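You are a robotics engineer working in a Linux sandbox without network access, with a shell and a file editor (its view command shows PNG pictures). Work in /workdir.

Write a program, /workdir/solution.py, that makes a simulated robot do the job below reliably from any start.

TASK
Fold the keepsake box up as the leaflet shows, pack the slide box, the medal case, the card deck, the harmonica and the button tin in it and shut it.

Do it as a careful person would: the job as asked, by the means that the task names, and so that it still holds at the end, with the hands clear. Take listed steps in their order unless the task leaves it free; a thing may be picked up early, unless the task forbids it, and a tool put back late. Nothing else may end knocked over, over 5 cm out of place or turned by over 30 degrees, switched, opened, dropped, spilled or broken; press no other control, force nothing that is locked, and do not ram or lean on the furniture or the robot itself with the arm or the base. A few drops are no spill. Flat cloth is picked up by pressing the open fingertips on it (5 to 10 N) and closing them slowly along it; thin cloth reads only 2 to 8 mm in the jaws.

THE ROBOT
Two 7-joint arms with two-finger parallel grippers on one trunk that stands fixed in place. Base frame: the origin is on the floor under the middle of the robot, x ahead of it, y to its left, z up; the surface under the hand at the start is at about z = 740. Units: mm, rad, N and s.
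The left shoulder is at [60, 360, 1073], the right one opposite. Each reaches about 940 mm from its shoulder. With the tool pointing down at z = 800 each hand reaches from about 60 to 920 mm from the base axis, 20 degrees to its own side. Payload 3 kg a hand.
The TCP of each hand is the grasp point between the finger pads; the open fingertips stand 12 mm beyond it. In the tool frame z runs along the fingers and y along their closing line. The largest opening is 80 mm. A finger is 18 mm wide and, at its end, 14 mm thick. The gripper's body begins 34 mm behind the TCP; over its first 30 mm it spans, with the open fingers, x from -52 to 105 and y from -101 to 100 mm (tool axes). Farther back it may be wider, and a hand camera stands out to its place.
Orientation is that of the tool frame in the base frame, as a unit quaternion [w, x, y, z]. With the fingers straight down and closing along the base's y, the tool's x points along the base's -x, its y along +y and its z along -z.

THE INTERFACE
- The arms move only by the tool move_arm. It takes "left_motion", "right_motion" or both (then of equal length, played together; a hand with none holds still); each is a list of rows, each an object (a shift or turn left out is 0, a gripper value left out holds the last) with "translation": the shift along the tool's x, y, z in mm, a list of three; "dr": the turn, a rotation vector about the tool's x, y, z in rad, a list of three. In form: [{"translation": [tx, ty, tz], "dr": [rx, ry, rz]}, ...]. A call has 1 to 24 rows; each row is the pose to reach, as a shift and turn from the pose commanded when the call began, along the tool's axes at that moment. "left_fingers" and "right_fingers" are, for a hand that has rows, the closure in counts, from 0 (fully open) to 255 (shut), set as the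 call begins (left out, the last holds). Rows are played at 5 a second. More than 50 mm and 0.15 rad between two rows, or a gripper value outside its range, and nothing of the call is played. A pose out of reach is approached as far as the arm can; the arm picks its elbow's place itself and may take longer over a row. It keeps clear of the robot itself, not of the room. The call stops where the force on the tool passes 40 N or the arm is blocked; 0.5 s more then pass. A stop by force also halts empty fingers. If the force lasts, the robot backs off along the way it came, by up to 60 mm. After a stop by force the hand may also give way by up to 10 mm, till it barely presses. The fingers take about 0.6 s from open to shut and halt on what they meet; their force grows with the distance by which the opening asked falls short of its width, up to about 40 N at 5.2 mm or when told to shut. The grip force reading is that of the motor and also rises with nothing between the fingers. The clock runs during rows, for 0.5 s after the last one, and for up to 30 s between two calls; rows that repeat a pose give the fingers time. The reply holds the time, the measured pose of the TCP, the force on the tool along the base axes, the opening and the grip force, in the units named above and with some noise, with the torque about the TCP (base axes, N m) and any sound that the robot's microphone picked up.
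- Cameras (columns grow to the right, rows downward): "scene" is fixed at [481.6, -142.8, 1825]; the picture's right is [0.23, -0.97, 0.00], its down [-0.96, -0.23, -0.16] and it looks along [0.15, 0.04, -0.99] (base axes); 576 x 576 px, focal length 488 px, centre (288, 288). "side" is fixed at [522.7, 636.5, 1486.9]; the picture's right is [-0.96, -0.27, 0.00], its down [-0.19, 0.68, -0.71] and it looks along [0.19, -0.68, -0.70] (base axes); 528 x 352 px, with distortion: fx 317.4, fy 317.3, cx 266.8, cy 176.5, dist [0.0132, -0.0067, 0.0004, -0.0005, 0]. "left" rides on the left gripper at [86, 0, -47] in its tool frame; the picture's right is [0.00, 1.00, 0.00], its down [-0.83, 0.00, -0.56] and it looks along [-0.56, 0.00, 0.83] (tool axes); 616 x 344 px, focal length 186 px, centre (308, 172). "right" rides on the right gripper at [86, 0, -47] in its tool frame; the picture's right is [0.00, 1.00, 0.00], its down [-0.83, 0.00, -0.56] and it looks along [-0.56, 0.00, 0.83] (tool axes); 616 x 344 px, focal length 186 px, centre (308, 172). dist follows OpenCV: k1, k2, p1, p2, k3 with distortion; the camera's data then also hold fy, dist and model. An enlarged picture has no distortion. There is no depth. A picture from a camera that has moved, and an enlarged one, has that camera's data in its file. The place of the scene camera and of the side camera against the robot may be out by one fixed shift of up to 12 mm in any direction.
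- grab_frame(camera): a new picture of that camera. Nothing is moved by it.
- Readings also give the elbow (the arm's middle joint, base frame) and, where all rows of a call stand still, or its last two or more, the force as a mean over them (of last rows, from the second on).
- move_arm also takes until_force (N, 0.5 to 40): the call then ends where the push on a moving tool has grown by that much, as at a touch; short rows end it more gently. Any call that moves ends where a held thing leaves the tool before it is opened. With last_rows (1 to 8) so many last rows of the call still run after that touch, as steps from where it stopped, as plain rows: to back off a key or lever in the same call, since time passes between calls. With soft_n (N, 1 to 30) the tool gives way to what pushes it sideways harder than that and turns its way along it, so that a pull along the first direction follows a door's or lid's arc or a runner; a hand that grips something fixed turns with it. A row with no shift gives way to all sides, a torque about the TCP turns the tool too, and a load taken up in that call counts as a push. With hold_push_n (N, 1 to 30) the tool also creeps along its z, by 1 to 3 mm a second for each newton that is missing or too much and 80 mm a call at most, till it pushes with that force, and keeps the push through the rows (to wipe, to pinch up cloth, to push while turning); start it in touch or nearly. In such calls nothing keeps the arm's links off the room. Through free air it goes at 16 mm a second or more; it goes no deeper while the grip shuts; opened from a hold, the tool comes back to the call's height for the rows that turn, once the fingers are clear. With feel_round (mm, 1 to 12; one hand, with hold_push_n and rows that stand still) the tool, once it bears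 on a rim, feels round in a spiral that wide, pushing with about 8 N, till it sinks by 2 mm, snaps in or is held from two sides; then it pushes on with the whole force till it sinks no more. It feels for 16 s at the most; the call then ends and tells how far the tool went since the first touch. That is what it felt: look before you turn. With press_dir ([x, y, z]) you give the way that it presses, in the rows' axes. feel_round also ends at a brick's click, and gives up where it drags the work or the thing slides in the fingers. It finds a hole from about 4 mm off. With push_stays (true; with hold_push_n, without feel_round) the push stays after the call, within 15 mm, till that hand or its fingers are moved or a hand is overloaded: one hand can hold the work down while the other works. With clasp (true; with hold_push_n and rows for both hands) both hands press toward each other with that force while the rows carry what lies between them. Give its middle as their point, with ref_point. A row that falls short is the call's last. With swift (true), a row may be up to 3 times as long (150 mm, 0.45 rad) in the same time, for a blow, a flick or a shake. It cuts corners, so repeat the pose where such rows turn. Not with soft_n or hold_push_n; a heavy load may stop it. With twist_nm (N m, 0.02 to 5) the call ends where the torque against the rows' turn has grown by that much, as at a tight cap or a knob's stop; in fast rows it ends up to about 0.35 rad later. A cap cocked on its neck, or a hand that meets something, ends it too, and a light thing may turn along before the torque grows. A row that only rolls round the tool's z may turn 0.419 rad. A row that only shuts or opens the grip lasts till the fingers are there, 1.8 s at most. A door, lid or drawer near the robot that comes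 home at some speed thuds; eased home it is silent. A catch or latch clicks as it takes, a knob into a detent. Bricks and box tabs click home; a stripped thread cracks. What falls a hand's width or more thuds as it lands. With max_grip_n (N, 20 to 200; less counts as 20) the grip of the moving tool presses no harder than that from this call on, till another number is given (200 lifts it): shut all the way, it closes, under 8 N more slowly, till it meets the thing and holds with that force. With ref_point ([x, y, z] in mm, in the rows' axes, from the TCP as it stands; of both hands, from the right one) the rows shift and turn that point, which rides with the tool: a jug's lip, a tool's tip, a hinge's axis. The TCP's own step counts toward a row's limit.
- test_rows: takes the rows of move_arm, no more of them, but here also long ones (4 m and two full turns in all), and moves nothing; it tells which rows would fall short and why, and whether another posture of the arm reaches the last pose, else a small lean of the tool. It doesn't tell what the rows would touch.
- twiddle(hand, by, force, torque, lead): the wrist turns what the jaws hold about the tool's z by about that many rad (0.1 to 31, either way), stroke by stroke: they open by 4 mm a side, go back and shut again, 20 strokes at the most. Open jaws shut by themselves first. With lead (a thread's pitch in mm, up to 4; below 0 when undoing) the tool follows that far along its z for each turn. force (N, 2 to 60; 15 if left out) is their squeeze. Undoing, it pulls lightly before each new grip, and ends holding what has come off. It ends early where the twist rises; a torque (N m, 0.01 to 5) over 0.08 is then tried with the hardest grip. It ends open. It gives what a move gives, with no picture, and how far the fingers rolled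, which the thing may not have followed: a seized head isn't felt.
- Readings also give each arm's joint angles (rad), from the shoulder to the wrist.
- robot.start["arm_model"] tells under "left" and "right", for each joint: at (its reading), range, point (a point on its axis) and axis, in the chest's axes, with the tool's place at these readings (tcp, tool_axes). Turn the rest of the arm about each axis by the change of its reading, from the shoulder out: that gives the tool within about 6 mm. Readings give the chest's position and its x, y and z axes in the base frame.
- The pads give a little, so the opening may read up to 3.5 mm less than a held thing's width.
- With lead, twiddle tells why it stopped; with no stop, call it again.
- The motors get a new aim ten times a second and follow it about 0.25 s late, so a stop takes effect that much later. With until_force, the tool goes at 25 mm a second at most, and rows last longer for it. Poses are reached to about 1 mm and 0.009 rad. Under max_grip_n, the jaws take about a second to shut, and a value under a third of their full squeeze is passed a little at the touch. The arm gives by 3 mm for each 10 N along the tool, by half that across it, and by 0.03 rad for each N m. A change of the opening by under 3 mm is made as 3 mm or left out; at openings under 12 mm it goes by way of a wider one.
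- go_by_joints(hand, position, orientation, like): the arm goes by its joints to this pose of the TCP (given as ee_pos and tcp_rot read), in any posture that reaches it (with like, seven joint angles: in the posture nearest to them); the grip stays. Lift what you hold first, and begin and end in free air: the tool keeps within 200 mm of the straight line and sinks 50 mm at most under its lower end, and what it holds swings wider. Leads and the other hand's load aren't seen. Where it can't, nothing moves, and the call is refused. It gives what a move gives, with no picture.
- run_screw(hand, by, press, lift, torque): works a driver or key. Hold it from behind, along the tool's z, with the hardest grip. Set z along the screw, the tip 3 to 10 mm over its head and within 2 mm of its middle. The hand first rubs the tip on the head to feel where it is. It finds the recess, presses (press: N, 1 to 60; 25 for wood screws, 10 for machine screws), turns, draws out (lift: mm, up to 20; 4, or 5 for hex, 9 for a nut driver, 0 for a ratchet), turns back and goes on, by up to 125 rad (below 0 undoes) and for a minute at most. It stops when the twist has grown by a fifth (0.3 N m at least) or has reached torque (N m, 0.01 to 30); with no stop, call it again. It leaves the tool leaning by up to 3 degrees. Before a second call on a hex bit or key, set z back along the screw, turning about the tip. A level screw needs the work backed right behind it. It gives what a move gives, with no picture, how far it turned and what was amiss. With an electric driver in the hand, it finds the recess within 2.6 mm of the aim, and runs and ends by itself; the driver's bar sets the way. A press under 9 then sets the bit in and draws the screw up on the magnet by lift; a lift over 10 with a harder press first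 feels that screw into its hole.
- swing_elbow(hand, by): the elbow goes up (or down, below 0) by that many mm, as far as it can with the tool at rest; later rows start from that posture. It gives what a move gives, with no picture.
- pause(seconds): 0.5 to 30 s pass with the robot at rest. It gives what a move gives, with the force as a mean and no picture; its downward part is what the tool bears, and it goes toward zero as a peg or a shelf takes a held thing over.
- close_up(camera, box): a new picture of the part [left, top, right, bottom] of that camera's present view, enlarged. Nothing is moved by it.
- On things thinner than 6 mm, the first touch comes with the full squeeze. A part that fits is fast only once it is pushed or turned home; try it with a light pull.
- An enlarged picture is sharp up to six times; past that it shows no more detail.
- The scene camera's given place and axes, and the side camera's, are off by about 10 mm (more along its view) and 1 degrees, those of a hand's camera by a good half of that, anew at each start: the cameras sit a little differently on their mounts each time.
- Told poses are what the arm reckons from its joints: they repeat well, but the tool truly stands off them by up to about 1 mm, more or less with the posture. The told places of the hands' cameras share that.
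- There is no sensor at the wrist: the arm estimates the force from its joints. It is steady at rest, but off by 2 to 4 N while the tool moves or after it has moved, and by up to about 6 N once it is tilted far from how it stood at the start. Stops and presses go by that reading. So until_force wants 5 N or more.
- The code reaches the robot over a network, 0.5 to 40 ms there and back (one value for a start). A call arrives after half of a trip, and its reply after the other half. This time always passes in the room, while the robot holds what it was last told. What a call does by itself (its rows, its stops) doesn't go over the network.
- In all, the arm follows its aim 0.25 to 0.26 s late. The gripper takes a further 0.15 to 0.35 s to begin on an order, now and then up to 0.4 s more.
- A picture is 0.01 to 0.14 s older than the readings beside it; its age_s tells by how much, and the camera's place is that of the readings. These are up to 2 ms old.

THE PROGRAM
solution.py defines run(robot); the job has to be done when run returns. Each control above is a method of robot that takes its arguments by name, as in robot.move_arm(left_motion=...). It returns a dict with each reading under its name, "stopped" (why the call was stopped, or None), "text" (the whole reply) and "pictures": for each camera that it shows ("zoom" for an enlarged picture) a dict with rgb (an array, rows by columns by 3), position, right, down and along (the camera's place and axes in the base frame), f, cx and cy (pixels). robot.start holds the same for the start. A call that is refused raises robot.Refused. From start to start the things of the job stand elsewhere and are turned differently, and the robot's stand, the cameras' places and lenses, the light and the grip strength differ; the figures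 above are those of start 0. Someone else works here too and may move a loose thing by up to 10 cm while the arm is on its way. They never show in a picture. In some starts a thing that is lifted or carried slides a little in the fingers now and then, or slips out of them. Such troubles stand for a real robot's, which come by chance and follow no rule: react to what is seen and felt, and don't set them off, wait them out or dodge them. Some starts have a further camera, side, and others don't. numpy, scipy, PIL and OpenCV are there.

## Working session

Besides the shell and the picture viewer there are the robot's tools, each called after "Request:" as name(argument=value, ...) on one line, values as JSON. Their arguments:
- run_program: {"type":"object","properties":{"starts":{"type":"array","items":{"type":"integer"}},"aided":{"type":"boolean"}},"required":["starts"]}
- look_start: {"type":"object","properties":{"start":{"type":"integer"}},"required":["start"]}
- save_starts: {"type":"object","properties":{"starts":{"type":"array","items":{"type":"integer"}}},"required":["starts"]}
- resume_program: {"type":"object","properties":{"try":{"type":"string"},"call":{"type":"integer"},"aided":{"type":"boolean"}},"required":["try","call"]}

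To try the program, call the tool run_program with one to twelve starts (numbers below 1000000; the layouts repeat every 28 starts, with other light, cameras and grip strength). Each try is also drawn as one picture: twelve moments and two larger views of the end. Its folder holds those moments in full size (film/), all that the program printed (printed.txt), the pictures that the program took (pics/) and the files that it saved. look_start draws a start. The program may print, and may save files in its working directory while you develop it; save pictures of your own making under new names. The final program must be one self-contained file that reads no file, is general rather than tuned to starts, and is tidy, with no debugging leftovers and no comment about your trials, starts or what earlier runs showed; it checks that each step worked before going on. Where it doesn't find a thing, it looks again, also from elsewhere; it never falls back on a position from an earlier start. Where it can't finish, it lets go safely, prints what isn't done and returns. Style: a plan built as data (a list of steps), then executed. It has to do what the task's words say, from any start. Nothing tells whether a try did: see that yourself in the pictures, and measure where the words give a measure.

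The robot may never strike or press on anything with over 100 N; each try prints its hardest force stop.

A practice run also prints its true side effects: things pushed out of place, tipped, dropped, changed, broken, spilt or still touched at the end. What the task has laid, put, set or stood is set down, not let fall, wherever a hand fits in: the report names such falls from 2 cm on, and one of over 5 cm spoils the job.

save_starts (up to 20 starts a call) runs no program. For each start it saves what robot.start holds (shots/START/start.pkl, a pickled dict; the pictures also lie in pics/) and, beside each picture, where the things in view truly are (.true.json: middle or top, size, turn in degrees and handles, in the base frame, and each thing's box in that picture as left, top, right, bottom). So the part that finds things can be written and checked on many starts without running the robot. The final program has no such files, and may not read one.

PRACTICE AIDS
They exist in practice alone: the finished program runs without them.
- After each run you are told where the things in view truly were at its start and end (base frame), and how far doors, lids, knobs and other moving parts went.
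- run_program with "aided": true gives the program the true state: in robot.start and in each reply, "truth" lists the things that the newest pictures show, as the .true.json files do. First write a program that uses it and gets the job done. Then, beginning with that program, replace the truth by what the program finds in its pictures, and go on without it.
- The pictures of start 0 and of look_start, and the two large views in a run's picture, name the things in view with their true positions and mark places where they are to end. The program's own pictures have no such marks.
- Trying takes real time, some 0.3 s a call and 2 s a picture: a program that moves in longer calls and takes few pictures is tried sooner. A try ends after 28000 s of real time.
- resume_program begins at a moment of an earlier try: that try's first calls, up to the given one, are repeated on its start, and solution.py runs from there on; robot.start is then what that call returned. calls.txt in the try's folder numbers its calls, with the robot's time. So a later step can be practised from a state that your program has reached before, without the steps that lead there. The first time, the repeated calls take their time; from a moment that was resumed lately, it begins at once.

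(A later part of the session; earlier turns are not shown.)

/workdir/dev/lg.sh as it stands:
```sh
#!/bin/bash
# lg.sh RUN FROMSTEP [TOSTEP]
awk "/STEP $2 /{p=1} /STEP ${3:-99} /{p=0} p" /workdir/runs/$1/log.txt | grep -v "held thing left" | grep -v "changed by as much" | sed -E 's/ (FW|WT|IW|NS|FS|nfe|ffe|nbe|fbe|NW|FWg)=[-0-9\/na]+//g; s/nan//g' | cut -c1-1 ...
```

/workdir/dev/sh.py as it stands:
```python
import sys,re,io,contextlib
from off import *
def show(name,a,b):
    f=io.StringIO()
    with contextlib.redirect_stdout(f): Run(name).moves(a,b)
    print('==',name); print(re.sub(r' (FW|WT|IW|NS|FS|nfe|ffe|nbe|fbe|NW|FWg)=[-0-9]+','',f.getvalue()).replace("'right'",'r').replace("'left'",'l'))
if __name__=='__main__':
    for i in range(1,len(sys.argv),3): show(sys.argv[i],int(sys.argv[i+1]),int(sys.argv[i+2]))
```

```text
start 68: the program ran to its end; ended at 1751 s after 1340 calls; force stops 2, the hardest at 46 N; side effects: none; picture: runs/102_start68/film.png
truly, at the start (base frame, mm): keepsake box middle [708.0, 6.0, 741.0], turned -173.0 degrees; slide box middle [570.0, 421.0, 750.0], turned 119.0 degrees; keepsake box inside top [708.0, 4.0, 743.0], turned -173.0 degrees; medal case middle [722.0, 385.0, 750.0], turned 34.0 degrees; card deck middle [524.0, -358.0, 749.0], turned 102.0 degrees; harmonica middle [511.0, -193.0, 749.0], turned 77.0 degrees; button tin middle [907.0, -398.0, 750.0], turned 85.0 degrees; keepsake box inner wall middle [685.0, 194.0, 741.0], turned to 0.0 degrees (shut 90.0, open 0.0); keepsake box wall top middle [688.0, 166.0, 741.0], turned to -0.0 degrees (shut 90.0, open 0.0); keepsake box front wall middle [692.0, 137.0, 741.0], turned to -0.0 degrees (shut 90.0, open 0.0); keepsake box right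 lid wing middle [623.0, -269.0, 741.0], turned to 0.0 degrees (shut 90.0, open 0.0); keepsake box right front ear middle [566.0, 122.0, 741.0], turned to -0.0 degrees (shut 90.0, open 0.0); keepsake box left front ear middle [818.0, 152.0, 741.0], turned to -0.0 degrees (shut 90.0, open 0.0); keepsake box right back ear middle [598.0, -140.0, 741.0], turned to 0.0 degrees (shut 90.0, open 0.0); keepsake box lid middle [739.0, -252.0, 741.0], turned to 0.0 degrees (shut 90.0, open 0.0); keepsake box lid flap middle [754.0, -373.0, 741.0], turned to 0.0 degrees (shut 90.0, open 0.0)
truly, at the end (base frame, mm): keepsake box middle [621.0, 212.0, 741.0], turned -179.0 degrees; slide box middle [661.0, 249.0, 753.0], turned 91.0 degrees; keepsake box inside top [621.0, 210.0, 743.0], turned -179.0 degrees; medal case middle [667.0, 170.0, 753.0], turned -90.0 degrees; card deck middle [583.0, 245.0, 752.0], turned -179.0 degrees; harmonica middle [589.0, 140.0, 752.0], turned 1.0 degrees; button tin middle [581.0, 184.0, 753.0], turned 176.0 degrees; keepsake box right front ear middle [547.0, 314.0, 767.0], turned to 89.6 degrees (shut 90.0, open 0.0); keepsake box right side middle [520.0, 210.0, 767.0], turned to 89.3 degrees (shut 90.0, open 0.0); keepsake box right lid wing middle [526.0, 206.0, 771.0], turned to 93.5 degrees (shut 90.0, open 0.0); keepsake box wall top middle [619.0, 315.0, 793.0], turned to 88.6 degrees (shut 90.0, open 0.0); keepsake box front wall middle [619.0, 319.0, 767.0], turned to 89.4 degrees (shut 90.0, open 0.0); keepsake box inner wall middle [620.0, 311.0, 768.0], turned to 90.6 degrees (shut 90.0, open 0.0); keepsake box lid flap middle [620.0, 307.0, 770.0], turned to 86.8 degrees (shut 90.0, open 0.0); keepsake box lid middle [621.0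, 205.0, 792.0], turned to 92.9 degrees (shut 90.0, open 0.0); keepsake box left front ear middle [692.0, 316.0, 767.0], turned to 89.6 degrees (shut 90.0, open 0.0)
truly, parts that move: keepsake box inner wall turns from 90 (shut) to 0 (open) degrees: 0 at the start, -0.1 to 109 on the way, 90.6 at the end; keepsake box wall top turns from 90 (shut) to 0 (open) degrees: -0 at the start, -0.2 to 90.1 on the way, 88.6 at the end; keepsake box front wall turns from 90 (shut) to 0 (open) degrees: -0 at the start, -0.1 to 90.6 on the way, 89.4 at the end; keepsake box right lid wing turns from 90 (shut) to 0 (open) degrees: 0 at the start, 0 to 160 on the way, 93.5 at the end; keepsake box right front ear turns from 90 (shut) to 0 (open) degrees: -0 at the start, -75.4 to 143.3 on the way, 89.6 at the end; keepsake box left front ear turns from 90 (shut) to 0 (open) degrees: -0 at the start, -78.4 to 146.3 on the way, 89.6 at the end; keepsake box right back ear turns from 90 (shut) to 0 (open) degrees: 0 at the start, -75.8 to 149.2 on the way, 89.5 at the end; keepsake box lid turns from 90 (shut) to 0 (open) degrees: 0 at the start, -2.2 to 92.9 on the way, 92.9 at the end
DONE call 1340 t 1751 real 2832

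start 67: the program ran to its end; ended at 1652 s after 1232 calls; force stops 2, the hardest at 40 N; side effects: none; picture: runs/102_start67/film.png
truly, at the start (base frame, mm): keepsake box middle [648.0, -28.0, 741.0], turned 12.0 degrees; slide box middle [778.0, 350.0, 750.0], turned 24.0 degrees; keepsake box inside top [647.0, -26.0, 743.0], turned 12.0 degrees; medal case middle [816.0, 471.0, 750.0], turned 131.0 degrees; card deck middle [936.0, -364.0, 749.0], turned -176.0 degrees; harmonica middle [667.0, -432.0, 749.0], turned 163.0 degrees; button tin middle [753.0, -316.0, 750.0], turned -52.0 degrees; keepsake box left front ear middle [550.0, -183.0, 741.0], turned to -0.0 degrees (shut 90.0, open 0.0); keepsake box lid middle [595.0, 226.0, 741.0], turned to -0.0 degrees (shut 90.0, open 0.0); keepsake box left lid wing middle [479.0, 206.0, 741.0], turned to 0.0 degrees (shut 90.0, open 0.0); keepsake box left side middle [523.0, -53.0, 741.0], turned to 0.0 degrees (shut 90.0, open 0.0); keepsake box back wall middle [621.0, 102.0, 741.0], turned to -0.0 degrees (shut 90.0, open 0.0); keepsake box lid flap middle [570.0, 346.0, 741.0], turned to 0.0 degrees (shut 90.0, open 0.0); keepsake box inner wall middle [686.0, -213.0, 741.0], turned to 0.0 degrees (shut 90.0, open 0.0); keepsake box wall top middle [680.0, -185.0, 741.0], turned to -0.0 degrees (shut 90.0, open 0.0); keepsake box front wall middle [675.0, -157.0, 741.0], turned to -0.0 degrees (shut 90.0, open 0.0)
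truly, at the end (base frame, mm): keepsake box middle [595.0, -465.0, 741.0], turned 3.0 degrees; slide box middle [725.0, 425.0, 750.0], turned -2.0 degrees; keepsake box inside top [595.0, -463.0, 743.0], turned 3.0 degrees; medal case middle [816.0, 471.0, 750.0], turned 131.0 degrees; card deck middle [936.0, -364.0, 749.0], turned -176.0 degrees; harmonica middle [662.0, -584.0, 749.0], turned -177.0 degrees; button tin middle [753.0, -316.0, 750.0], turned -52.0 degrees; keepsake box left side middle [494.0, -471.0, 767.0], turned to 91.0 degrees (shut 90.0, open 0.0); keepsake box left back ear middle [516.0, -364.0, 766.0], turned to 86.4 degrees (shut 90.0, open 0.0); keepsake box left lid wing middle [484.0, -210.0, 772.0], turned to 95.5 degrees (shut 90.0, open 0.0); keepsake box left front ear middle [529.0, -572.0, 766.0], turned to 89.6 degrees (shut 90.0, open 0.0); keepsake box back wall middle [587.0, -333.0, 744.0], turned to 5.2 degrees (shut 90.0, open 0.0); keepsake box wall top middle [601.0, -568.0, 793.0], turned to 90.5 degrees (shut 90.0, open 0.0); keepsake box inner wall middle [601.0, -564.0, 767.0], turned to 88.7 degrees (shut 90.0, open 0.0); keepsake box front wall middle [601.0, -571.0, 767.0], turned to 89.4 degrees (shut 90.0, open 0.0); keepsake box right back ear middle [661.0, -356.0, 767.0], turned to 87.5 degrees (shut 90.0, open 0.0)
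truly, parts that move: keepsake box left front ear turns from 90 (shut) to 0 (open) degrees: -0 at the start, -76 to 144.5 on the way, 89.6 at the end; keepsake box lid turns from 90 (shut) to 0 (open) degrees: -0 at the start, -2.1 to 9.8 on the way, -1.9 at the end; keepsake box left lid wing turns from 90 (shut) to 0 (open) degrees: 0 at the start, 0 to 162.4 on the way, 95.5 at the end; keepsake box left side turns from 90 (shut) to 0 (open) degrees: 0 at the start, 0 to 161.6 on the way, 91 at the end; keepsake box back wall turns from 90 (shut) to 0 (open) degrees: -0 at the start, -0.4 to 56 on the way, 5.2 at the end; keepsake box lid flap turns from 90 (shut) to 0 (open) degrees: 0 at the start, 0 to 107.3 on the way, 53.7 at the end; keepsake box inner wall turns from 90 (shut) to 0 (open) degrees: 0 at the start, -6.1 to 99.7 on the way, 88.7 at the end; keepsake box wall top turns from 90 (shut) to 0 (open) degrees: -0 at the start, -0.2 to 104.5 on the way, 90.5 at the end
GAVE UP pack the slide box out of reach call 1231 t 1650

start 69: the program ran to its end; ended at 1847 s after 1378 calls; force stops 3, the hardest at 40 N; side effects: none; picture: runs/102_start69/film.png
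truly, at the start (base frame, mm): keepsake box middle [662.0, -2.0, 741.0], turned 4.0 degrees; slide box middle [644.0, 477.0, 750.0], turned 56.0 degrees; keepsake box inside top [662.0, -1.0, 743.0], turned 4.0 degrees; medal case middle [775.0, 505.0, 750.0], turned -126.0 degrees; card deck middle [663.0, -400.0, 749.0], turned 33.0 degrees; harmonica middle [857.0, -293.0, 749.0], turned -40.0 degrees; button tin middle [776.0, -458.0, 750.0], turned -173.0 degrees; keepsake box lid middle [645.0, 256.0, 741.0], turned to 0.0 degrees (shut 90.0, open 0.0); keepsake box left lid wing middle [528.0, 252.0, 741.0], turned to 0.0 degrees (shut 90.0, open 0.0); keepsake box left front ear middle [543.0, -143.0, 741.0], turned to -0.0 degrees (shut 90.0, open 0.0); keepsake box lid flap middle [637.0, 379.0, 741.0], turned to 0.0 degrees (shut 90.0, open 0.0); keepsake box back wall middle [653.0, 130.0, 741.0], turned to -0.0 degrees (shut 90.0, open 0.0); keepsake box left back ear middle [527.0, 121.0, 741.0], turned to 0.0 degrees (shut 90.0, open 0.0); keepsake box right lid wing middle [762.0, 267.0, 741.0], turned to 0.0 degrees (shut 90.0, open 0.0); keepsake box inner wall middle [674.0, -192.0, 741.0], turned to 0.0 degrees (shut 90.0, open 0.0); keepsake box wall top middle [672.0, -163.0, 741.0], turned to -0.0 degrees (shut 90.0, open 0.0)
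truly, at the end (base frame, mm): keepsake box middle [619.0, -204.0, 741.0], turned 0.0 degrees; slide box middle [660.0, -244.0, 753.0], turned -90.0 degrees; keepsake box inside top [619.0, -202.0, 743.0], turned 0.0 degrees; medal case middle [664.0, -162.0, 753.0], turned 90.0 degrees; card deck middle [581.0, -239.0, 752.0], turned 0.0 degrees; harmonica middle [585.0, -135.0, 752.0], turned 0.0 degrees; button tin middle [579.0, -179.0, 753.0], turned -81.0 degrees; keepsake box left front ear middle [547.0, -307.0, 767.0], turned to 89.6 degrees (shut 90.0, open 0.0); keepsake box left side middle [518.0, -204.0, 767.0], turned to 89.3 degrees (shut 90.0, open 0.0); keepsake box left lid wing middle [524.0, -200.0, 772.0], turned to 93.5 degrees (shut 90.0, open 0.0); keepsake box wall top middle [619.0, -307.0, 793.0], turned to 90.0 degrees (shut 90.0, open 0.0); keepsake box front wall middle [619.0, -311.0, 767.0], turned to 89.4 degrees (shut 90.0, open 0.0); keepsake box lid flap middle [619.0, -299.0, 770.0], turned to 87.0 degrees (shut 90.0, open 0.0); keepsake box inner wall middle [619.0, -303.0, 767.0], turned to 89.2 degrees (shut 90.0, open 0.0); keepsake box lid middle [619.0, -197.0, 792.0], turned to 92.7 degrees (shut 90.0, open 0.0); keepsake box right front ear middle [691.0, -307.0, 767.0], turned to 89.6 degrees (shut 90.0, open 0.0)
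truly, parts that move: keepsake box lid turns from 90 (shut) to 0 (open) degrees: 0 at the start, -2.3 to 92.7 on the way, 92.7 at the end; keepsake box left lid wing turns from 90 (shut) to 0 (open) degrees: 0 at the start, 0 to 160.4 on the way, 93.5 at the end; keepsake box left front ear turns from 90 (shut) to 0 (open) degrees: -0 at the start, -76.6 to 144.8 on the way, 89.6 at the end; keepsake box lid flap turns from 90 (shut) to 0 (open) degrees: 0 at the start, 0 to 101 on the way, 87 at the end; keepsake box back wall turns from 90 (shut) to 0 (open) degrees: -0 at the start, -0.2 to 90.5 on the way, 87.6 at the end; keepsake box left back ear turns from 90 (shut) to 0 (open) degrees: 0 at the start, -77 to 152.8 on the way, 89.4 at the end; keepsake box right lid wing turns from 90 (shut) to 0 (open) degrees: 0 at the start, 0 to 165.7 on the way, 96.3 at the end; keepsake box inner wall turns from 90 (shut) to 0 (open) degrees: 0 at the start, -6 to 100.7 on the way, 89.2 at the end
DONE call 1378 t 1847 real 2877

start 84: the program ran to its end; ended at 1994 s after 1498 calls; force stops 7, the hardest at 51 N; side effects: none; picture: runs/102_start84/film.png
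truly, at the start (base frame, mm): keepsake box middle [678.0, -171.0, 741.0], turned 12.0 degrees; slide box middle [614.0, 346.0, 750.0], turned 165.0 degrees; keepsake box inside top [678.0, -169.0, 743.0], turned 12.0 degrees; medal case middle [750.0, 326.0, 750.0], turned -110.0 degrees; card deck middle [568.0, -459.0, 749.0], turned -84.0 degrees; harmonica middle [729.0, -497.0, 749.0], turned 48.0 degrees; button tin middle [844.0, -459.0, 750.0], turned 35.0 degrees; keepsake box lid flap middle [601.0, 203.0, 741.0], turned to 0.0 degrees (shut 90.0, open 0.0); keepsake box left lid wing middle [510.0, 63.0, 741.0], turned to 0.0 degrees (shut 90.0, open 0.0); keepsake box lid middle [626.0, 83.0, 741.0], turned to 0.0 degrees (shut 90.0, open 0.0); keepsake box left front ear middle [581.0, -326.0, 741.0], turned to -0.0 degrees (shut 90.0, open 0.0); keepsake box right lid wing middle [740.0, 110.0, 741.0], turned to 0.0 degrees (shut 90.0, open 0.0); keepsake box back wall middle [652.0, -41.0, 741.0], turned to -0.0 degrees (shut 90.0, open 0.0); keepsake box left back ear middle [527.0, -68.0, 741.0], turned to 0.0 degrees (shut 90.0, open 0.0); keepsake box inner wall middle [717.0, -356.0, 741.0], turned to 0.0 degrees (shut 90.0, open 0.0); keepsake box wall top middle [711.0, -329.0, 741.0], turned to -0.0 degrees (shut 90.0, open 0.0)
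truly, at the end (base frame, mm): keepsake box middle [618.0, -215.0, 741.0], turned -1.0 degrees; slide box middle [657.0, -253.0, 753.0], turned 90.0 degrees; keepsake box inside top [618.0, -213.0, 743.0], turned -1.0 degrees; medal case middle [663.0, -171.0, 753.0], turned 89.0 degrees; card deck middle [579.0, -249.0, 752.0], turned 180.0 degrees; harmonica middle [585.0, -143.0, 752.0], turned -1.0 degrees; button tin middle [580.0, -187.0, 753.0], turned 125.0 degrees; keepsake box left front ear middle [545.0, -317.0, 767.0], turned to 89.6 degrees (shut 90.0, open 0.0); keepsake box left side middle [517.0, -214.0, 767.0], turned to 89.4 degrees (shut 90.0, open 0.0); keepsake box left lid wing middle [523.0, -210.0, 772.0], turned to 94.3 degrees (shut 90.0, open 0.0); keepsake box wall top middle [617.0, -318.0, 793.0], turned to 89.0 degrees (shut 90.0, open 0.0); keepsake box front wall middle [617.0, -322.0, 767.0], turned to 89.4 degrees (shut 90.0, open 0.0); keepsake box lid flap middle [618.0, -310.0, 771.0], turned to 87.2 degrees (shut 90.0, open 0.0); keepsake box inner wall middle [617.0, -314.0, 768.0], turned to 90.2 degrees (shut 90.0, open 0.0); keepsake box lid middle [618.0, -208.0, 792.0], turned to 92.5 degrees (shut 90.0, open 0.0); keepsake box right front ear middle [690.0, -319.0, 767.0], turned to 89.6 degrees (shut 90.0, open 0.0)
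truly, parts that move: keepsake box lid flap turns from 90 (shut) to 0 (open) degrees: 0 at the start, 0 to 107.6 on the way, 87.2 at the end; keepsake box left lid wing turns from 90 (shut) to 0 (open) degrees: 0 at the start, 0 to 159.1 on the way, 94.3 at the end; keepsake box lid turns from 90 (shut) to 0 (open) degrees: 0 at the start, -2.3 to 92.5 on the way, 92.5 at the end; keepsake box left front ear turns from 90 (shut) to 0 (open) degrees: -0 at the start, -76.1 to 144.9 on the way, 89.6 at the end; keepsake box right lid wing turns from 90 (shut) to 0 (open) degrees: 0 at the start, 0 to 162.2 on the way, 95.2 at the end; keepsake box back wall turns from 90 (shut) to 0 (open) degrees: -0 at the start, -0.2 to 90.5 on the way, 87.5 at the end; keepsake box left back ear turns from 90 (shut) to 0 (open) degrees: 0 at the start, -76.6 to 150.1 on the way, 89.4 at the end; keepsake box inner wall turns from 90 (shut) to 0 (open) degrees: 0 at the start, -6.4 to 107.5 on the way, 90.2 at the end
DONE call 1498 t 1994 real 2998

start 86: the program ran to its end; ended at 1743 s after 1283 calls; force stops 0; side effects: none; picture: runs/102_start86/film.png
truly, at the start (base frame, mm): keepsake box middle [610.0, -154.0, 741.0], turned 26.0 degrees; slide box middle [736.0, 324.0, 750.0], turned -146.0 degrees; keepsake box inside top [609.0, -152.0, 743.0], turned 26.0 degrees; medal case middle [879.0, 244.0, 750.0], turned -155.0 degrees; card deck middle [602.0, -518.0, 749.0], turned -129.0 degrees; harmonica middle [862.0, -377.0, 749.0], turned -111.0 degrees; button tin middle [717.0, -435.0, 750.0], turned -92.0 degrees; keepsake box left side middle [496.0, -210.0, 741.0], turned to 0.0 degrees (shut 90.0, open 0.0); keepsake box left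 front ear middle [554.0, -329.0, 741.0], turned to 0.0 degrees (shut 90.0, open 0.0); keepsake box left back ear middle [438.0, -92.0, 741.0], turned to 0.0 degrees (shut 90.0, open 0.0); keepsake box front wall middle [668.0, -273.0, 741.0], turned to -0.0 degrees (shut 90.0, open 0.0); keepsake box wall top middle [681.0, -298.0, 741.0], turned to -0.0 degrees (shut 90.0, open 0.0); keepsake box lid middle [495.0, 79.0, 741.0], turned to 0.0 degrees (shut 90.0, open 0.0); keepsake box inner wall middle [694.0, -324.0, 741.0], turned to -0.0 degrees (shut 90.0, open 0.0); keepsake box right lid wing middle [599.0, 134.0, 741.0], turned to 0.0 degrees (shut 90.0, open 0.0); keepsake box back wall middle [551.0, -35.0, 741.0], turned to -0.0 degrees (shut 90.0, open 0.0)
truly, at the end (base frame, mm): keepsake box middle [623.0, -213.0, 741.0], turned 0.0 degrees; slide box middle [662.0, -253.0, 753.0], turned 90.0 degrees; keepsake box inside top [623.0, -211.0, 743.0], turned 0.0 degrees; medal case middle [667.0, -172.0, 753.0], turned 90.0 degrees; card deck middle [586.0, -249.0, 752.0], turned 180.0 degrees; harmonica middle [589.0, -144.0, 752.0], turned 180.0 degrees; button tin middle [582.0, -189.0, 753.0], turned -2.0 degrees; keepsake box left front ear middle [551.0, -317.0, 767.0], turned to 89.6 degrees (shut 90.0, open 0.0); keepsake box left side middle [522.0, -213.0, 767.0], turned to 89.7 degrees (shut 90.0, open 0.0); keepsake box left lid wing middle [528.0, -210.0, 771.0], turned to 95.0 degrees (shut 90.0, open 0.0); keepsake box wall top middle [624.0, -317.0, 793.0], turned to 89.2 degrees (shut 90.0, open 0.0); keepsake box front wall middle [624.0, -320.0, 767.0], turned to 89.4 degrees (shut 90.0, open 0.0); keepsake box inner wall middle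 [624.0, -313.0, 768.0], turned to 90.0 degrees (shut 90.0, open 0.0); keepsake box lid flap middle [624.0, -308.0, 769.0], turned to 86.7 degrees (shut 90.0, open 0.0); keepsake box lid middle [623.0, -206.0, 791.0], turned to 93.1 degrees (shut 90.0, open 0.0); keepsake box right front ear middle [696.0, -316.0, 767.0], turned to 89.6 degrees (shut 90.0, open 0.0)
truly, parts that move: keepsake box left side turns from 90 (shut) to 0 (open) degrees: 0 at the start, 0 to 160.6 on the way, 89.7 at the end; keepsake box left front ear turns from 90 (shut) to 0 (open) degrees: 0 at the start, -72.9 to 143.6 on the way, 89.6 at the end; keepsake box left back ear turns from 90 (shut) to 0 (open) degrees: 0 at the start, -73.3 to 150.6 on the way, 89.5 at the end; keepsake box front wall turns from 90 (shut) to 0 (open) degrees: -0 at the start, -0.1 to 90.6 on the way, 89.4 at the end; keepsake box wall top turns from 90 (shut) to 0 (open) degrees: -0 at the start, -0.2 to 98.3 on the way, 89.2 at the end; keepsake box lid turns from 90 (shut) to 0 (open) degrees: 0 at the start, -2.2 to 93.1 on the way, 93.1 at the end; keepsake box inner wall turns from 90 (shut) to 0 (open) degrees: -0 at the start, -0.6 to 108.9 on the way, 90 at the end; keepsake box right lid wing turns from 90 (shut) to 0 (open) degrees: 0 at the start, 0 to 163 on the way, 95.2 at the end
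DONE call 1283 t 1743 real 2813

start 87: the program ran to its end; ended at 1764 s after 1344 calls; force stops 4, the hardest at 42 N; side effects: none; picture: runs/102_start87/film.png
truly, at the start (base frame, mm): keepsake box middle [671.0, 14.0, 741.0], turned -13.0 degrees; slide box middle [556.0, 502.0, 750.0], turned 146.0 degrees; keepsake box inside top [671.0, 16.0, 743.0], turned -13.0 degrees; medal case middle [727.0, 562.0, 750.0], turned -13.0 degrees; card deck middle [598.0, -293.0, 749.0], turned -10.0 degrees; harmonica middle [734.0, -314.0, 749.0], turned 112.0 degrees; button tin middle [853.0, -152.0, 750.0], turned -177.0 degrees; keepsake box left lid wing middle [615.0, 296.0, 741.0], turned to 0.0 degrees (shut 90.0, open 0.0); keepsake box inner wall middle [629.0, -171.0, 741.0], turned to 0.0 degrees (shut 90.0, open 0.0); keepsake box wall top middle [635.0, -143.0, 741.0], turned to -0.0 degrees (shut 90.0, open 0.0); keepsake box left front ear middle [518.0, -87.0, 741.0], turned to -0.0 degrees (shut 90.0, open 0.0); keepsake box front wall middle [642.0, -115.0, 741.0], turned to -0.0 degrees (shut 90.0, open 0.0); keepsake box left back ear middle [576.0, 171.0, 741.0], turned to 0.0 degrees (shut 90.0, open 0.0); keepsake box lid middle [728.0, 267.0, 741.0], turned to 0.0 degrees (shut 90.0, open 0.0); keepsake box lid flap middle [755.0, 387.0, 741.0], turned to 0.0 degrees (shut 90.0, open 0.0); keepsake box right front ear middle [765.0, -143.0, 741.0], turned to -0.0 degrees (shut 90.0, open 0.0)
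truly, at the end (base frame, mm): keepsake box middle [619.0, -214.0, 741.0], turned -2.0 degrees; slide box middle [657.0, -252.0, 753.0], turned 89.0 degrees; keepsake box inside top [619.0, -212.0, 743.0], turned -2.0 degrees; medal case middle [663.0, -171.0, 753.0], turned -91.0 degrees; card deck middle [580.0, -246.0, 752.0], turned -2.0 degrees; harmonica middle [588.0, -142.0, 752.0], turned 178.0 degrees; button tin middle [580.0, -186.0, 753.0], turned -87.0 degrees; keepsake box left front ear middle [543.0, -315.0, 767.0], turned to 89.6 degrees (shut 90.0, open 0.0); keepsake box left side middle [517.0, -211.0, 767.0], turned to 89.1 degrees (shut 90.0, open 0.0); keepsake box wall top middle [616.0, -317.0, 793.0], turned to 87.6 degrees (shut 90.0, open 0.0); keepsake box front wall middle [616.0, -321.0, 767.0], turned to 89.4 degrees (shut 90.0, open 0.0); keepsake box inner wall middle [616.0, -314.0, 768.0], turned to 91.6 degrees (shut 90.0, open 0.0); keepsake box left lid wing middle [525.0, -110.0, 882.0], turned to 92.8 degrees (shut 90.0, open 0.0); keepsake box lid flap middle [621.0, -128.0, 990.0], turned to 58.2 degrees (shut 90.0, open 0.0); keepsake box right front ear middle [689.0, -319.0, 767.0], turned to 89.6 degrees (shut 90.0, open 0.0); keepsake box left back ear middle [548.0, -108.0, 767.0], turned to 87.3 degrees (shut 90.0, open 0.0)
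truly, parts that move: keepsake box left lid wing turns from 90 (shut) to 0 (open) degrees: 0 at the start, 0 to 158.5 on the way, 92.8 at the end; keepsake box inner wall turns from 90 (shut) to 0 (open) degrees: 0 at the start, 0 to 124.1 on the way, 91.6 at the end; keepsake box wall top turns from 90 (shut) to 0 (open) degrees: -0 at the start, -0.2 to 89.9 on the way, 87.6 at the end; keepsake box left front ear turns from 90 (shut) to 0 (open) degrees: -0 at the start, -77.5 to 144.5 on the way, 89.6 at the end; keepsake box front wall turns from 90 (shut) to 0 (open) degrees: -0 at the start, -0.1 to 90.6 on the way, 89.4 at the end; keepsake box left back ear turns from 90 (shut) to 0 (open) degrees: 0 at the start, -77.9 to 151.9 on the way, 87.3 at the end; keepsake box lid turns from 90 (shut) to 0 (open) degrees: 0 at the start, -2.2 to 81.4 on the way, 47.9 at the end; keepsake box lid flap turns from 90 (shut) to 0 (open) degrees: 0 at the start, 0 to 109.8 on the way, 58.2 at the end
GAVE UP bring the lid down and tuck its flap in the lid has sprung open call 1339 t 1758

start 89: the program ran to its end; ended at 1613 s after 1200 calls; force stops 2, the hardest at 43 N; side effects: none; picture: runs/102_start89/film.png
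truly, at the start (base frame, mm): keepsake box middle [604.0, -97.0, 741.0], turned -6.0 degrees; slide box middle [520.0, 317.0, 750.0], turned -32.0 degrees; keepsake box inside top [604.0, -95.0, 743.0], turned -6.0 degrees; medal case middle [684.0, 371.0, 750.0], turned -71.0 degrees; card deck middle [502.0, -373.0, 749.0], turned -84.0 degrees; harmonica middle [858.0, -383.0, 749.0], turned 59.0 degrees; button tin middle [606.0, -476.0, 750.0], turned -9.0 degrees; keepsake box left front ear middle [464.0, -216.0, 741.0], turned to -0.0 degrees (shut 90.0, open 0.0); keepsake box inner wall middle [585.0, -285.0, 741.0], turned to 0.0 degrees (shut 90.0, open 0.0); keepsake box wall top middle [588.0, -257.0, 741.0], turned to -0.0 degrees (shut 90.0, open 0.0); keepsake box front wall middle [591.0, -228.0, 741.0], turned to -0.0 degrees (shut 90.0, open 0.0); keepsake box lid middle [629.0, 161.0, 741.0], turned to 0.0 degrees (shut 90.0, open 0.0); keepsake box left side middle [477.0, -84.0, 741.0], turned to 0.0 degrees (shut 90.0, open 0.0); keepsake box right lid wing middle [746.0, 153.0, 741.0], turned to 0.0 degrees (shut 90.0, open 0.0); keepsake box back wall middle [616.0, 35.0, 741.0], turned to -0.0 degrees (shut 90.0, open 0.0); keepsake box right back ear middle [743.0, 22.0, 741.0], turned to 0.0 degrees (shut 90.0, open 0.0)
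truly, at the end (base frame, mm): keepsake box middle [672.0, -493.0, 741.0], turned 4.0 degrees; slide box middle [525.0, 468.0, 750.0], turned 0.0 degrees; keepsake box inside top [672.0, -491.0, 743.0], turned 4.0 degrees; medal case middle [678.0, 455.0, 750.0], turned 0.0 degrees; card deck middle [502.0, -373.0, 749.0], turned -84.0 degrees; harmonica middle [858.0, -383.0, 749.0], turned 59.0 degrees; button tin middle [620.0, -630.0, 750.0], turned -26.0 degrees; keepsake box left side middle [571.0, -500.0, 767.0], turned to 91.2 degrees (shut 90.0, open 0.0); keepsake box left back ear middle [592.0, -394.0, 766.0], turned to 88.2 degrees (shut 90.0, open 0.0); keepsake box left lid wing middle [559.0, -239.0, 774.0], turned to 95.3 degrees (shut 90.0, open 0.0); keepsake box left front ear middle [607.0, -601.0, 766.0], turned to 89.6 degrees (shut 90.0, open 0.0); keepsake box back wall middle [663.0, -361.0, 744.0], turned to 5.7 degrees (shut 90.0, open 0.0); keepsake box lid middle [654.0, -235.0, 753.0], turned to -1.8 degrees (shut 90.0, open 0.0); keepsake box wall top middle [679.0, -596.0, 793.0], turned to 90.5 degrees (shut 90.0, open 0.0); keepsake box inner wall middle [679.0, -592.0, 767.0], turned to 88.7 degrees (shut 90.0, open 0.0); keepsake box front wall middle [679.0, -599.0, 767.0], turned to 89.5 degrees (shut 90.0, open 0.0)
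truly, parts that move: keepsake box left front ear turns from 90 (shut) to 0 (open) degrees: -0 at the start, -72.4 to 145.4 on the way, 89.6 at the end; keepsake box inner wall turns from 90 (shut) to 0 (open) degrees: 0 at the start, -5.8 to 100.1 on the way, 88.7 at the end; keepsake box wall top turns from 90 (shut) to 0 (open) degrees: -0 at the start, -0.2 to 105.3 on the way, 90.5 at the end; keepsake box front wall turns from 90 (shut) to 0 (open) degrees: -0 at the start, -0.1 to 90.6 on the way, 89.5 at the end; keepsake box lid turns from 90 (shut) to 0 (open) degrees: 0 at the start, -2.3 to 9.6 on the way, -1.8 at the end; keepsake box left side turns from 90 (shut) to 0 (open) degrees: 0 at the start, 0 to 160.5 on the way, 91.2 at the end; keepsake box right lid wing turns from 90 (shut) to 0 (open) degrees: 0 at the start, 0 to 165.1 on the way, 96.8 at the end; keepsake box back wall turns from 90 (shut) to 0 (open) degrees: -0 at the start, -0.2 to 56.6 on the way, 5.7 at the end
GAVE UP pack the slide box out of reach call 1199 t 1612

start 91: the program ran to its end; ended at 1772 s after 1368 calls; force stops 5, the hardest at 48 N; side effects: none; picture: runs/102_start91/film.png
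truly, at the start (base frame, mm): keepsake box middle [644.0, -73.0, 741.0], turned -16.0 degrees; slide box middle [607.0, 364.0, 750.0], turned 142.0 degrees; keepsake box inside top [644.0, -71.0, 743.0], turned -16.0 degrees; medal case middle [882.0, 461.0, 750.0], turned -152.0 degrees; card deck middle [563.0, -369.0, 749.0], turned -25.0 degrees; harmonica middle [747.0, -418.0, 749.0], turned 15.0 degrees; button tin middle [903.0, -253.0, 750.0], turned 36.0 degrees; keepsake box inner wall middle [592.0, -255.0, 741.0], turned to 0.0 degrees (shut 90.0, open 0.0); keepsake box wall top middle [600.0, -228.0, 741.0], turned to -0.0 degrees (shut 90.0, open 0.0); keepsake box front wall middle [608.0, -200.0, 741.0], turned to -0.0 degrees (shut 90.0, open 0.0); keepsake box right front ear middle [730.0, -235.0, 741.0], turned to -0.0 degrees (shut 90.0, open 0.0); keepsake box left back ear middle [557.0, 89.0, 741.0], turned to 0.0 degrees (shut 90.0, open 0.0); keepsake box left front ear middle [485.0, -166.0, 741.0], turned to -0.0 degrees (shut 90.0, open 0.0); keepsake box left lid wing middle [603.0, 212.0, 741.0], turned to 0.0 degrees (shut 90.0, open 0.0); keepsake box left side middle [521.0, -38.0, 741.0], turned to 0.0 degrees (shut 90.0, open 0.0); keepsake box back wall middle [680.0, 54.0, 741.0], turned to -0.0 degrees (shut 90.0, open 0.0)
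truly, at the end (base frame, mm): keepsake box middle [620.0, -213.0, 741.0], turned 0.0 degrees; slide box middle [659.0, -252.0, 753.0], turned 91.0 degrees; medal case middle [663.0, -170.0, 753.0], turned 90.0 degrees; card deck middle [582.0, -246.0, 752.0], turned 1.0 degrees; harmonica middle [587.0, -142.0, 752.0], turned 0.0 degrees; button tin middle [581.0, -186.0, 753.0], turned 126.0 degrees; keepsake box left front ear middle [548.0, -316.0, 767.0], turned to 89.6 degrees (shut 90.0, open 0.0); keepsake box left side middle [519.0, -213.0, 767.0], turned to 89.4 degrees (shut 90.0, open 0.0); keepsake box left lid wing middle [525.0, -209.0, 771.0], turned to 95.4 degrees (shut 90.0, open 0.0); keepsake box wall top middle [621.0, -316.0, 793.0], turned to 89.9 degrees (shut 90.0, open 0.0); keepsake box front wall middle [621.0, -320.0, 767.0], turned to 89.4 degrees (shut 90.0, open 0.0); keepsake box inner wall middle [621.0, -312.0, 767.0], turned to 89.3 degrees (shut 90.0, open 0.0); keepsake box lid flap middle [621.0, -308.0, 769.0], turned to 86.7 degrees (shut 90.0, open 0.0); keepsake box lid middle [620.0, -206.0, 791.0], turned to 93.1 degrees (shut 90.0, open 0.0); keepsake box right front ear middle [693.0, -316.0, 767.0], turned to 89.6 degrees (shut 90.0, open 0.0); keepsake box left back ear middle [547.0, -109.0, 767.0], turned to 89.5 degrees (shut 90.0, open 0.0)
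truly, parts that move: keepsake box inner wall turns from 90 (shut) to 0 (open) degrees: 0 at the start, -6.2 to 100.3 on the way, 89.3 at the end; keepsake box wall top turns from 90 (shut) to 0 (open) degrees: -0 at the start, -0.2 to 104.5 on the way, 89.9 at the end; keepsake box front wall turns from 90 (shut) to 0 (open) degrees: -0 at the start, -0.1 to 90.5 on the way, 89.4 at the end; keepsake box right front ear turns from 90 (shut) to 0 (open) degrees: -0 at the start, -78.8 to 144.7 on the way, 89.6 at the end; keepsake box left back ear turns from 90 (shut) to 0 (open) degrees: 0 at the start, -76.9 to 151.8 on the way, 89.5 at the end; keepsake box left front ear turns from 90 (shut) to 0 (open) degrees: -0 at the start, -76.4 to 147.2 on the way, 89.6 at the end; keepsake box left lid wing turns from 90 (shut) to 0 (open) degrees: 0 at the start, 0 to 163.6 on the way, 95.4 at the end; keepsake box left side turns from 90 (shut) to 0 (open) degrees: 0 at the start, 0 to 161.7 on the way, 89.4 at the end
DONE call 1368 t 1772 real 2746

start 93: the program ran to its end; ended at 1595 s after 1156 calls; force stops 0; side effects: none; picture: runs/102_start93/film.png
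truly, at the start (base frame, mm): keepsake box middle [686.0, -140.0, 741.0], turned 17.0 degrees; slide box middle [682.0, 366.0, 750.0], turned 25.0 degrees; keepsake box inside top [685.0, -138.0, 743.0], turned 17.0 degrees; medal case middle [798.0, 274.0, 750.0], turned -54.0 degrees; card deck middle [608.0, -513.0, 749.0], turned -35.0 degrees; harmonica middle [704.0, -427.0, 749.0], turned 4.0 degrees; button tin middle [855.0, -440.0, 750.0], turned 39.0 degrees; keepsake box left front ear middle [604.0, -304.0, 741.0], turned to -0.0 degrees (shut 90.0, open 0.0); keepsake box left side middle [564.0, -178.0, 741.0], turned to 0.0 degrees (shut 90.0, open 0.0); keepsake box wall top middle [734.0, -294.0, 741.0], turned to -0.0 degrees (shut 90.0, open 0.0); keepsake box front wall middle [725.0, -266.0, 741.0], turned to -0.0 degrees (shut 90.0, open 0.0); keepsake box inner wall middle [742.0, -321.0, 741.0], turned to 0.0 degrees (shut 90.0, open 0.0); keepsake box left lid wing middle [495.0, 76.0, 741.0], turned to 0.0 degrees (shut 90.0, open 0.0); keepsake box left back ear middle [525.0, -52.0, 741.0], turned to 0.0 degrees (shut 90.0, open 0.0); keepsake box lid middle [608.0, 107.0, 741.0], turned to 0.0 degrees (shut 90.0, open 0.0); keepsake box lid flap middle [572.0, 224.0, 741.0], turned to 0.0 degrees (shut 90.0, open 0.0)
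truly, at the end (base frame, mm): keepsake box middle [677.0, 144.0, 741.0], turned 8.0 degrees; slide box middle [663.0, 540.0, 750.0], turned 8.0 degrees; keepsake box inside top [676.0, 145.0, 743.0], turned 8.0 degrees; medal case middle [802.0, 441.0, 750.0], turned 0.0 degrees; card deck middle [608.0, -513.0, 749.0], turned -35.0 degrees; harmonica middle [704.0, -427.0, 749.0], turned 4.0 degrees; button tin middle [855.0, -440.0, 750.0], turned 39.0 degrees; keepsake box left lid wing middle [545.0, 388.0, 775.0], turned to 95.1 degrees (shut 90.0, open 0.0); keepsake box lid flap middle [623.0, 520.0, 767.0], turned to 13.2 degrees (shut 90.0, open 0.0); keepsake box left back ear middle [590.0, 238.0, 767.0], turned to 85.9 degrees (shut 90.0, open 0.0); keepsake box lid middle [640.0, 400.0, 754.0], turned to -2.6 degrees (shut 90.0, open 0.0); keepsake box back wall middle [658.0, 275.0, 744.0], turned to 6.5 degrees (shut 90.0, open 0.0); keepsake box left side middle [576.0, 129.0, 767.0], turned to 90.4 degrees (shut 90.0, open 0.0); keepsake box right lid wing middle [733.0, 415.0, 775.0], turned to 96.7 degrees (shut 90.0, open 0.0)
truly, parts that move: keepsake box left front ear turns from 90 (shut) to 0 (open) degrees: -0 at the start, -76 to 144.7 on the way, 89.6 at the end; keepsake box left side turns from 90 (shut) to 0 (open) degrees: 0 at the start, 0 to 161.6 on the way, 90.4 at the end; keepsake box wall top turns from 90 (shut) to 0 (open) degrees: -0 at the start, -0.2 to 107.6 on the way, 91 at the end; keepsake box front wall turns from 90 (shut) to 0 (open) degrees: -0 at the start, -0.1 to 90.5 on the way, 89.4 at the end; keepsake box inner wall turns from 90 (shut) to 0 (open) degrees: 0 at the start, -6.3 to 100.3 on the way, 88.2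 at the end; keepsake box left lid wing turns from 90 (shut) to 0 (open) degrees: 0 at the start, 0 to 162 on the way, 95.1 at the end; keepsake box left back ear turns from 90 (shut) to 0 (open) degrees: 0 at the start, -76.4 to 151.1 on the way, 85.9 at the end; keepsake box lid turns from 90 (shut) to 0 (open) degrees: 0 at the start, -3.4 to 9.3 on the way, -2.6 at the end
GAVE UP pack the slide box the slide box is lost from sight call 1155 t 1592
```

```bash
cd /workdir/dev; for s in 67 89 93; do ./lg.sh 102_start$s 20 | head -14 | tail -10; n=$(grep "STEP 20" ../runs/102_start$s/log.txt | sed 's/#//;s/ .*//'); python3 sh.py 102_start$s $((n+40)) $((n+53)) | cut -c1-140; done; ./lg.sh 102_start87 28 | head -5; n=$(grep "STEP 28" ../runs/102_start87/log.txt | sed 's/#//;s/ .*//'); python3 sh.py 102_start87 $((n+3)) $((n+20)) | cut -c1-140
```

```text
#1131 1499s   measure ok [0.99, 0.68] 0.2s at 643 -28 0.8 err 0.9 -0.8 -0.2 | BW=5/7 LID=0/-2 FL=55/55
#1131 1499s STEP 21 pack the slide box (real 2384)
#1134 1502s   sight slide box ok [694.6 470.2   0. ] err [0.6 0.2 0. ] [0.98]
#1134 1502s  > take left slide box
#1137 1509s  < take True T 642 -27 1 BW=7 LID=-2 FL=55
#1145 1520s   measure FAILED [0.0, 0.06, 0.11] 0.6s at 643 -28 0.8 err 47.9 437.2 -3.2 | BW=5/7 LID=0/-2 FL=55/55
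#1145 1520s  > look_again left 0
#1149 1526s   measure FAILED [0.0, 0.03, 0.47] 0.4s at 643 -28 0.8 err 47.9 437.2 -3.2 | BW=5/7 FL=55/55
#1149 1526s  < look_again T 595 -465 4 BW=7 FL=55
#1155 1535s   measure ok [0.8, 0.81, 0.8] 0.4s at 596 -465 3.6 err 1.0 0.4 -0.4 | BW=6/6 LID=-1/-2 FL=55/55
== 102_start67
#1125 l rows4 [608.6 328.3  33.1] F [-0.1 -0.8  1.1] g63.9 gf0 {'max_grip_n': 200, l: 64.0} T 642 -27 1 LID=-2 FL=55 
#1126 l rows2 [609.  312.3 100.7] F [-0.7  1.6 -0.3] g63.9 gf0 {} T 642 -27 1 LID=-2 FL=55 
#1127 r rows3 [ 677.5 -131.   176.3] F [-0.2 -0.3 -1.3] g0.0 gf27 {} T 642 -27 1 LID=-2 FL=55 
#1128 r rows0 [ 349.6 -410.4  229.9] F [ 2.2 -2.   0.9] g0.0 gf27 {'joints': 1} T 642 -27 1 BW=7 LID=-2 FL=55 
#1129 l rows7 [441.3 228.6 271.9] F [-1.4  1.7  0.1] g50.1 gf0 {l: 49.9} T 642 -27 1 BW=7 LID=-2 FL=55 
#1132 l rows10 [693.6 471.2 109.5] F [-0.9  1.6  0.1] g72.0 gf0 {l: 72.2} T 642 -27 1 BW=7 LID=-2 FL=55 
#1135 l rows2 [695.2 470.6  42.7] F [-2.2  2.4  0.2] g72.0 gf0 {} T 642 -27 1 BW=7 LID=-2 FL=55 
#1136 l rows5 [695.3 470.7  20.5] F [-2.5  1.4  1.2] g72.0 gf0 {'until_force': 9} T 642 -27 1 BW=7 LID=-2 FL=55 
#1137 l rows6 [695.4 470.7  20.8] F [-2.2  1.4  1.6] g53.7 gf18 {'max_grip_n': 20, l: 0.0} T 642 -27 1 BW=7 LID=-2 FL=55 
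#1138 l rows2 [695.  470.8  35.4] F [-1.7  0.9 -1.9] g53.7 gf18 {} T 642 -27 1 BW=7 LID=-2 FL=55 

#1110 1478s   measure ok [1.0, 0.62] 0.2s at 598 -35 -0.0 err 1.2 -3.6 -0.0 | BW=5/7 LID=1/-2 FL=54/56
#1110 1478s STEP 21 pack the slide box (real 2360)
#1113 1482s   sight slide box ok [514.9 468.6   0. ] err [0.9 0.6 0. ] [0.98]
#1113 1482s  > take left slide box
#1116 1487s  < take True T 597 -31 0 BW=7 LID=-2 FL=56
#1124 1498s   measure FAILED [0.0, 0.0, 0.41] 0.6s at 598 -35 -0.0 err -73.8 458.4 -4.0 | BW=5/8 LID=1/-2 FL=54/56
#1124 1498s  > look_again left 0
#1128 1504s   measure FAILED [0.0, 0.16, 0.05] 0.4s at 598 -35 -0.0 err -73.8 458.4 -4.0 | BW=5/8 LID=1/-2 FL=54/56
#1128 1504s  < look_again T 672 -493 4 BW=8 LID=-2 FL=56
#1134 1513s   measure ok [0.96] 0.1s at 673 -495 4.4 err 0.7 -1.9 0.4 | BW=7/8 LID=0/-2 FL=55/56
== 102_start89
#1104 l rows4 [568.6 323.6  31.8] F [-0.8  0.1  1.6] g64.0 gf0 {'max_grip_n': 200, l: 64.0} T 598 -32 0 LID=-2 FL=57 
#1105 l rows2 [568.5 307.8 100.3] F [-0.7  0.   0.7] g64.0 gf0 {} T 598 -32 0 LID=-2 FL=56 
#1106 r rows3 [ 629.1 -134.9  174.2] F [ 1.3 -0.7 -0.1] g0.0 gf24 {} T 597 -31 0 LID=-2 FL=56 
#1107 r rows0 [ 350.1 -410.3  230.3] F [ 0.5 -0.5  0.1] g0.0 gf23 {'joints': 1} T 597 -31 0 BW=7 LID=-2 FL=56 
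#1108 l rows7 [399.1 227.9 270.5] F [-1.3  1.   1.2] g50.0 gf0 {l: 49.9} T 597 -31 0 BW=7 LID=-2 FL=56 
#1111 l rows8 [513.1 469.6 111.6] F [ 0.  -1.7  1.9] g72.2 gf0 {l: 72.2} T 597 -31 0 BW=7 LID=-2 FL=56 
#1114 l rows3 [514.1 468.3  43.3] F [-0.7 -2.   1.6] g72.2 gf0 {} T 597 -31 0 BW=7 LID=-2 FL=56 
#1115 l rows5 [514.8 468.3  21. ] F [-1.7  0.8  1.9] g72.2 gf0 {'until_force': 9} T 597 -31 0 BW=7 LID=-2 FL=56 
#1116 l rows6 [514.3 468.4  21.1] F [-1.   0.9  0.6] g53.6 gf18 {'max_grip_n': 20, l: 0.0} T 597 -31 0 BW=7 LID=-2 FL=56 

#1042 1450s   measure ok [1.0, 0.61] 0.2s at 635 -36 -1.4 err 0.0 -1.7 -0.4 | BW=2/3 LID=-1/-2 FL=55/55
#1042 1450s STEP 21 pack the slide box (real 2294)
#1045 1454s   sight slide box ok [680.1 469.1  -0.8] err [-0.9 -0.9 -0.8] [0.97]
#1045 1454s  > take left slide box
#1048 1460s  < take True T 635 -34 -1 BW=3 LID=-2 FL=55
#1057 1471s   measure ok [0.92] 0.1s at 635 -36 -1.3 err 0.4 -1.5 -0.3 | BW=3/ FL=55/
#1057 1471s  > seek slide box
#1061 1477s   sight slide box ok [673.2 380.5  19.5] err [ 0.2  0.5 -0.5] [0.92]
#1061 1477s  < seek T 635 -34 -1 BW=4 LID=-2 FL=55
#1064 1480s   sight slide box ok [672.4 379.8  18.8] err [-0.6 -0.2 -1.2] [0.85]
== 102_start93
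#1036 l rows4 [613.7 321.4  32.4] F [-0.5  0.5 -0.4] g63.9 gf0 {'max_grip_n': 200, l: 64.0} T 636 -34 -1 LID=-2 FL=55 
#1037 l rows2 [613.2 304.5 100.9] F [ 0.6  1.1 -0.6] g63.9 gf0 {} T 636 -34 -1 LID=-2 FL=55 
#1038 r rows3 [ 666.3 -138.4  176. ] F [-1.4  0.3 -1.8] g0.0 gf19 {} T 635 -34 -1 LID=-2 FL=55 
#1039 r rows0 [ 349.6 -409.3  229.9] F [-0.9 -0.6 -0.5] g0.0 gf20 {'joints': 1} T 635 -34 -1 BW=3 LID=-2 FL=55 
#1040 l rows7 [441.3 229.2 270.5] F [ 0.3 -0.4 -0.2] g50.0 gf0 {l: 49.9} T 635 -34 -1 BW=3 LID=-2 FL=55 
#1043 l rows10 [680.3 467.9 112.4] F [ 0.1 -1.1  0.1] g72.1 gf0 {l: 72.2} T 635 -34 -1 BW=3 LID=-2 FL=55 
#1046 l rows3 [680.5 470.5  42.4] F [-0.1 -0.4 -0.8] g72.1 gf0 {} T 635 -34 -1 BW=3 LID=-2 FL=55 
#1047 l rows5 [680.9 470.3  20.3] F [-1.3  0.8 -0.1] g72.1 gf0 {'until_force': 9} T 635 -34 -1 BW=3 LID=-2 FL=55 
#1048 l rows6 [680.9 470.2  20.3] F [-1.6  0.6  0.1] g53.7 gf20 {'max_grip_n': 20, l: 0.0} T 635 -34 -1 BW=3 LID=-2 FL=55 

#1317 1719s STEP 28 bring the lid down and tuck its flap in (real 2673)
#1331 1744s   STOP move_arm stopped in row 3 (right hand): the arm was blocked (forearm on something outside); the commande | T 619 -207 0 BW=86 LID=8
#1331 1744s   extra {'the right forearm leant on something, up to 47 N': '', 'hardest press of base, trunk or arm so far': '45 N'}
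#1331 1744s  > let_go
#1332 1746s   extra {'hardest press of base, trunk or arm so far': '45 N'}
== 102_start87
#1320 r rows12 [ 655.4 -123.8  254.2] F [-1.6 -0.1  0.7] g79.8 gf0 {'until_force': 9} T 618 -208 0 BW=88 LID=6 FL=55 
#1321 r rows12 [ 653.3 -227.4  225.3] F [-1.4  2.   0.1] g79.8 gf0 {} T 618 -208 0 BW=90 LID=30 FL=55 
#1322 l rows14 [650.1 -85.1  44.5] F [ 0.2 -4.   0.2] g0.0 gf33 {} T 618 -208 0 BW=90 LID=29 FL=55 
#1323 r rows14 [ 652.2 -305.8  130.8] F [-2.2 -0.7  1.4] g79.8 gf0 {} T 618 -208 -1 BW=90 LID=70 FL=55 
#1324 r rows4 [ 652.5 -280.1  123.5] F [-1.1 -1.   0.5] g65.7 gf1 {r: 66.2} T 618 -208 -1 BW=90 LID=70 FL=55 
#1325 r rows3 [ 651.9 -280.4  119.7] F [-0.8 -0.6  0.9] g62.6 gf0 {r: 63.7} T 618 -208 -1 BW=90 LID=71 FL=55 
#1326 r rows3 [ 652.6 -280.8  117.1] F [ 0.  -1.   0.6] g59.8 gf0 {r: 60.2} T 618 -208 -1 BW=90 LID=72 FL=57 
#1327 r rows3 [ 652.4 -279.3  115.1] F [-0.2 -2.7  0.8] g56.1 gf1 {r: 55.8} T 618 -208 -1 BW=89 LID=73 FL=71 
#1328 r rows3 [ 652.8 -277.5  113.5] F [-1.4 -3.9  1.2] g51.2 gf1 {r: 50.8} T 618 -208 -1 BW=88 LID=75 FL=86 
#1329 r rows3 [ 652.9 -275.9  110.1] F [-0.3 -5.9  2.5] g42.8 gf3 {r: 42.4} T 619 -208 0 BW=86 LID=77 FL=104 
#1330 r rows3 [ 653.  -279.    98.4] F [ 0.4 -4.2  1.6] g42.8 gf2 {r: 42.4} T 619 -208 0 BW=86 LID=80 FL=106 
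#1331 r rows3 [ 653.3 -280.2   94.6] F [-0.5 -5.3  0.8] g46.2 gf2 {r: 44.9} T 619 -207 0 BW=86 LID=81 FL=97 STOP
#1332 r rows4 [ 653.3 -280.3   95. ] F [-0.9 -1.3 -0.3] g80.0 gf0 {'max_grip_n': 200, r: 80.0} T 619 -207 0 BW=89 LID=79 FL=68 
#1333 r rows6 [ 654.1 -280.6  328.6] F [-0.1 -0.8 -1.7] g80.0 gf0 {} T 619 -210 -1 BW=82 LID=54 FL=58 
#1334 r rows0 [ 350.  -409.4  229.5] F [-1.8 -0.6 -0.8] g80.0 gf0 {'joints': 1} T 619 -212 -1 BW=80 LID=54 
#1335 l rows3 [650.7 -83.6 129.5] F [-1.7 -3.3  0.2] g0.0 gf32 {} T 619 -214 -2 BW=54 LID=50 FL=58 
#1336 l rows0 [349.9 409.7 230. ] F [ 0.6 -1.3  1.3] g0.0 gf32 {'joints': 1} T 619 -214 -2 FL=58 
#1337 r rows7 [ 418.3 -145.6  272.6] F [-1.1 -0.3 -1.4] g50.0 gf0 {r: 49.9} T 619 -214 -2 BW=51 LID=48 FL=58 
```

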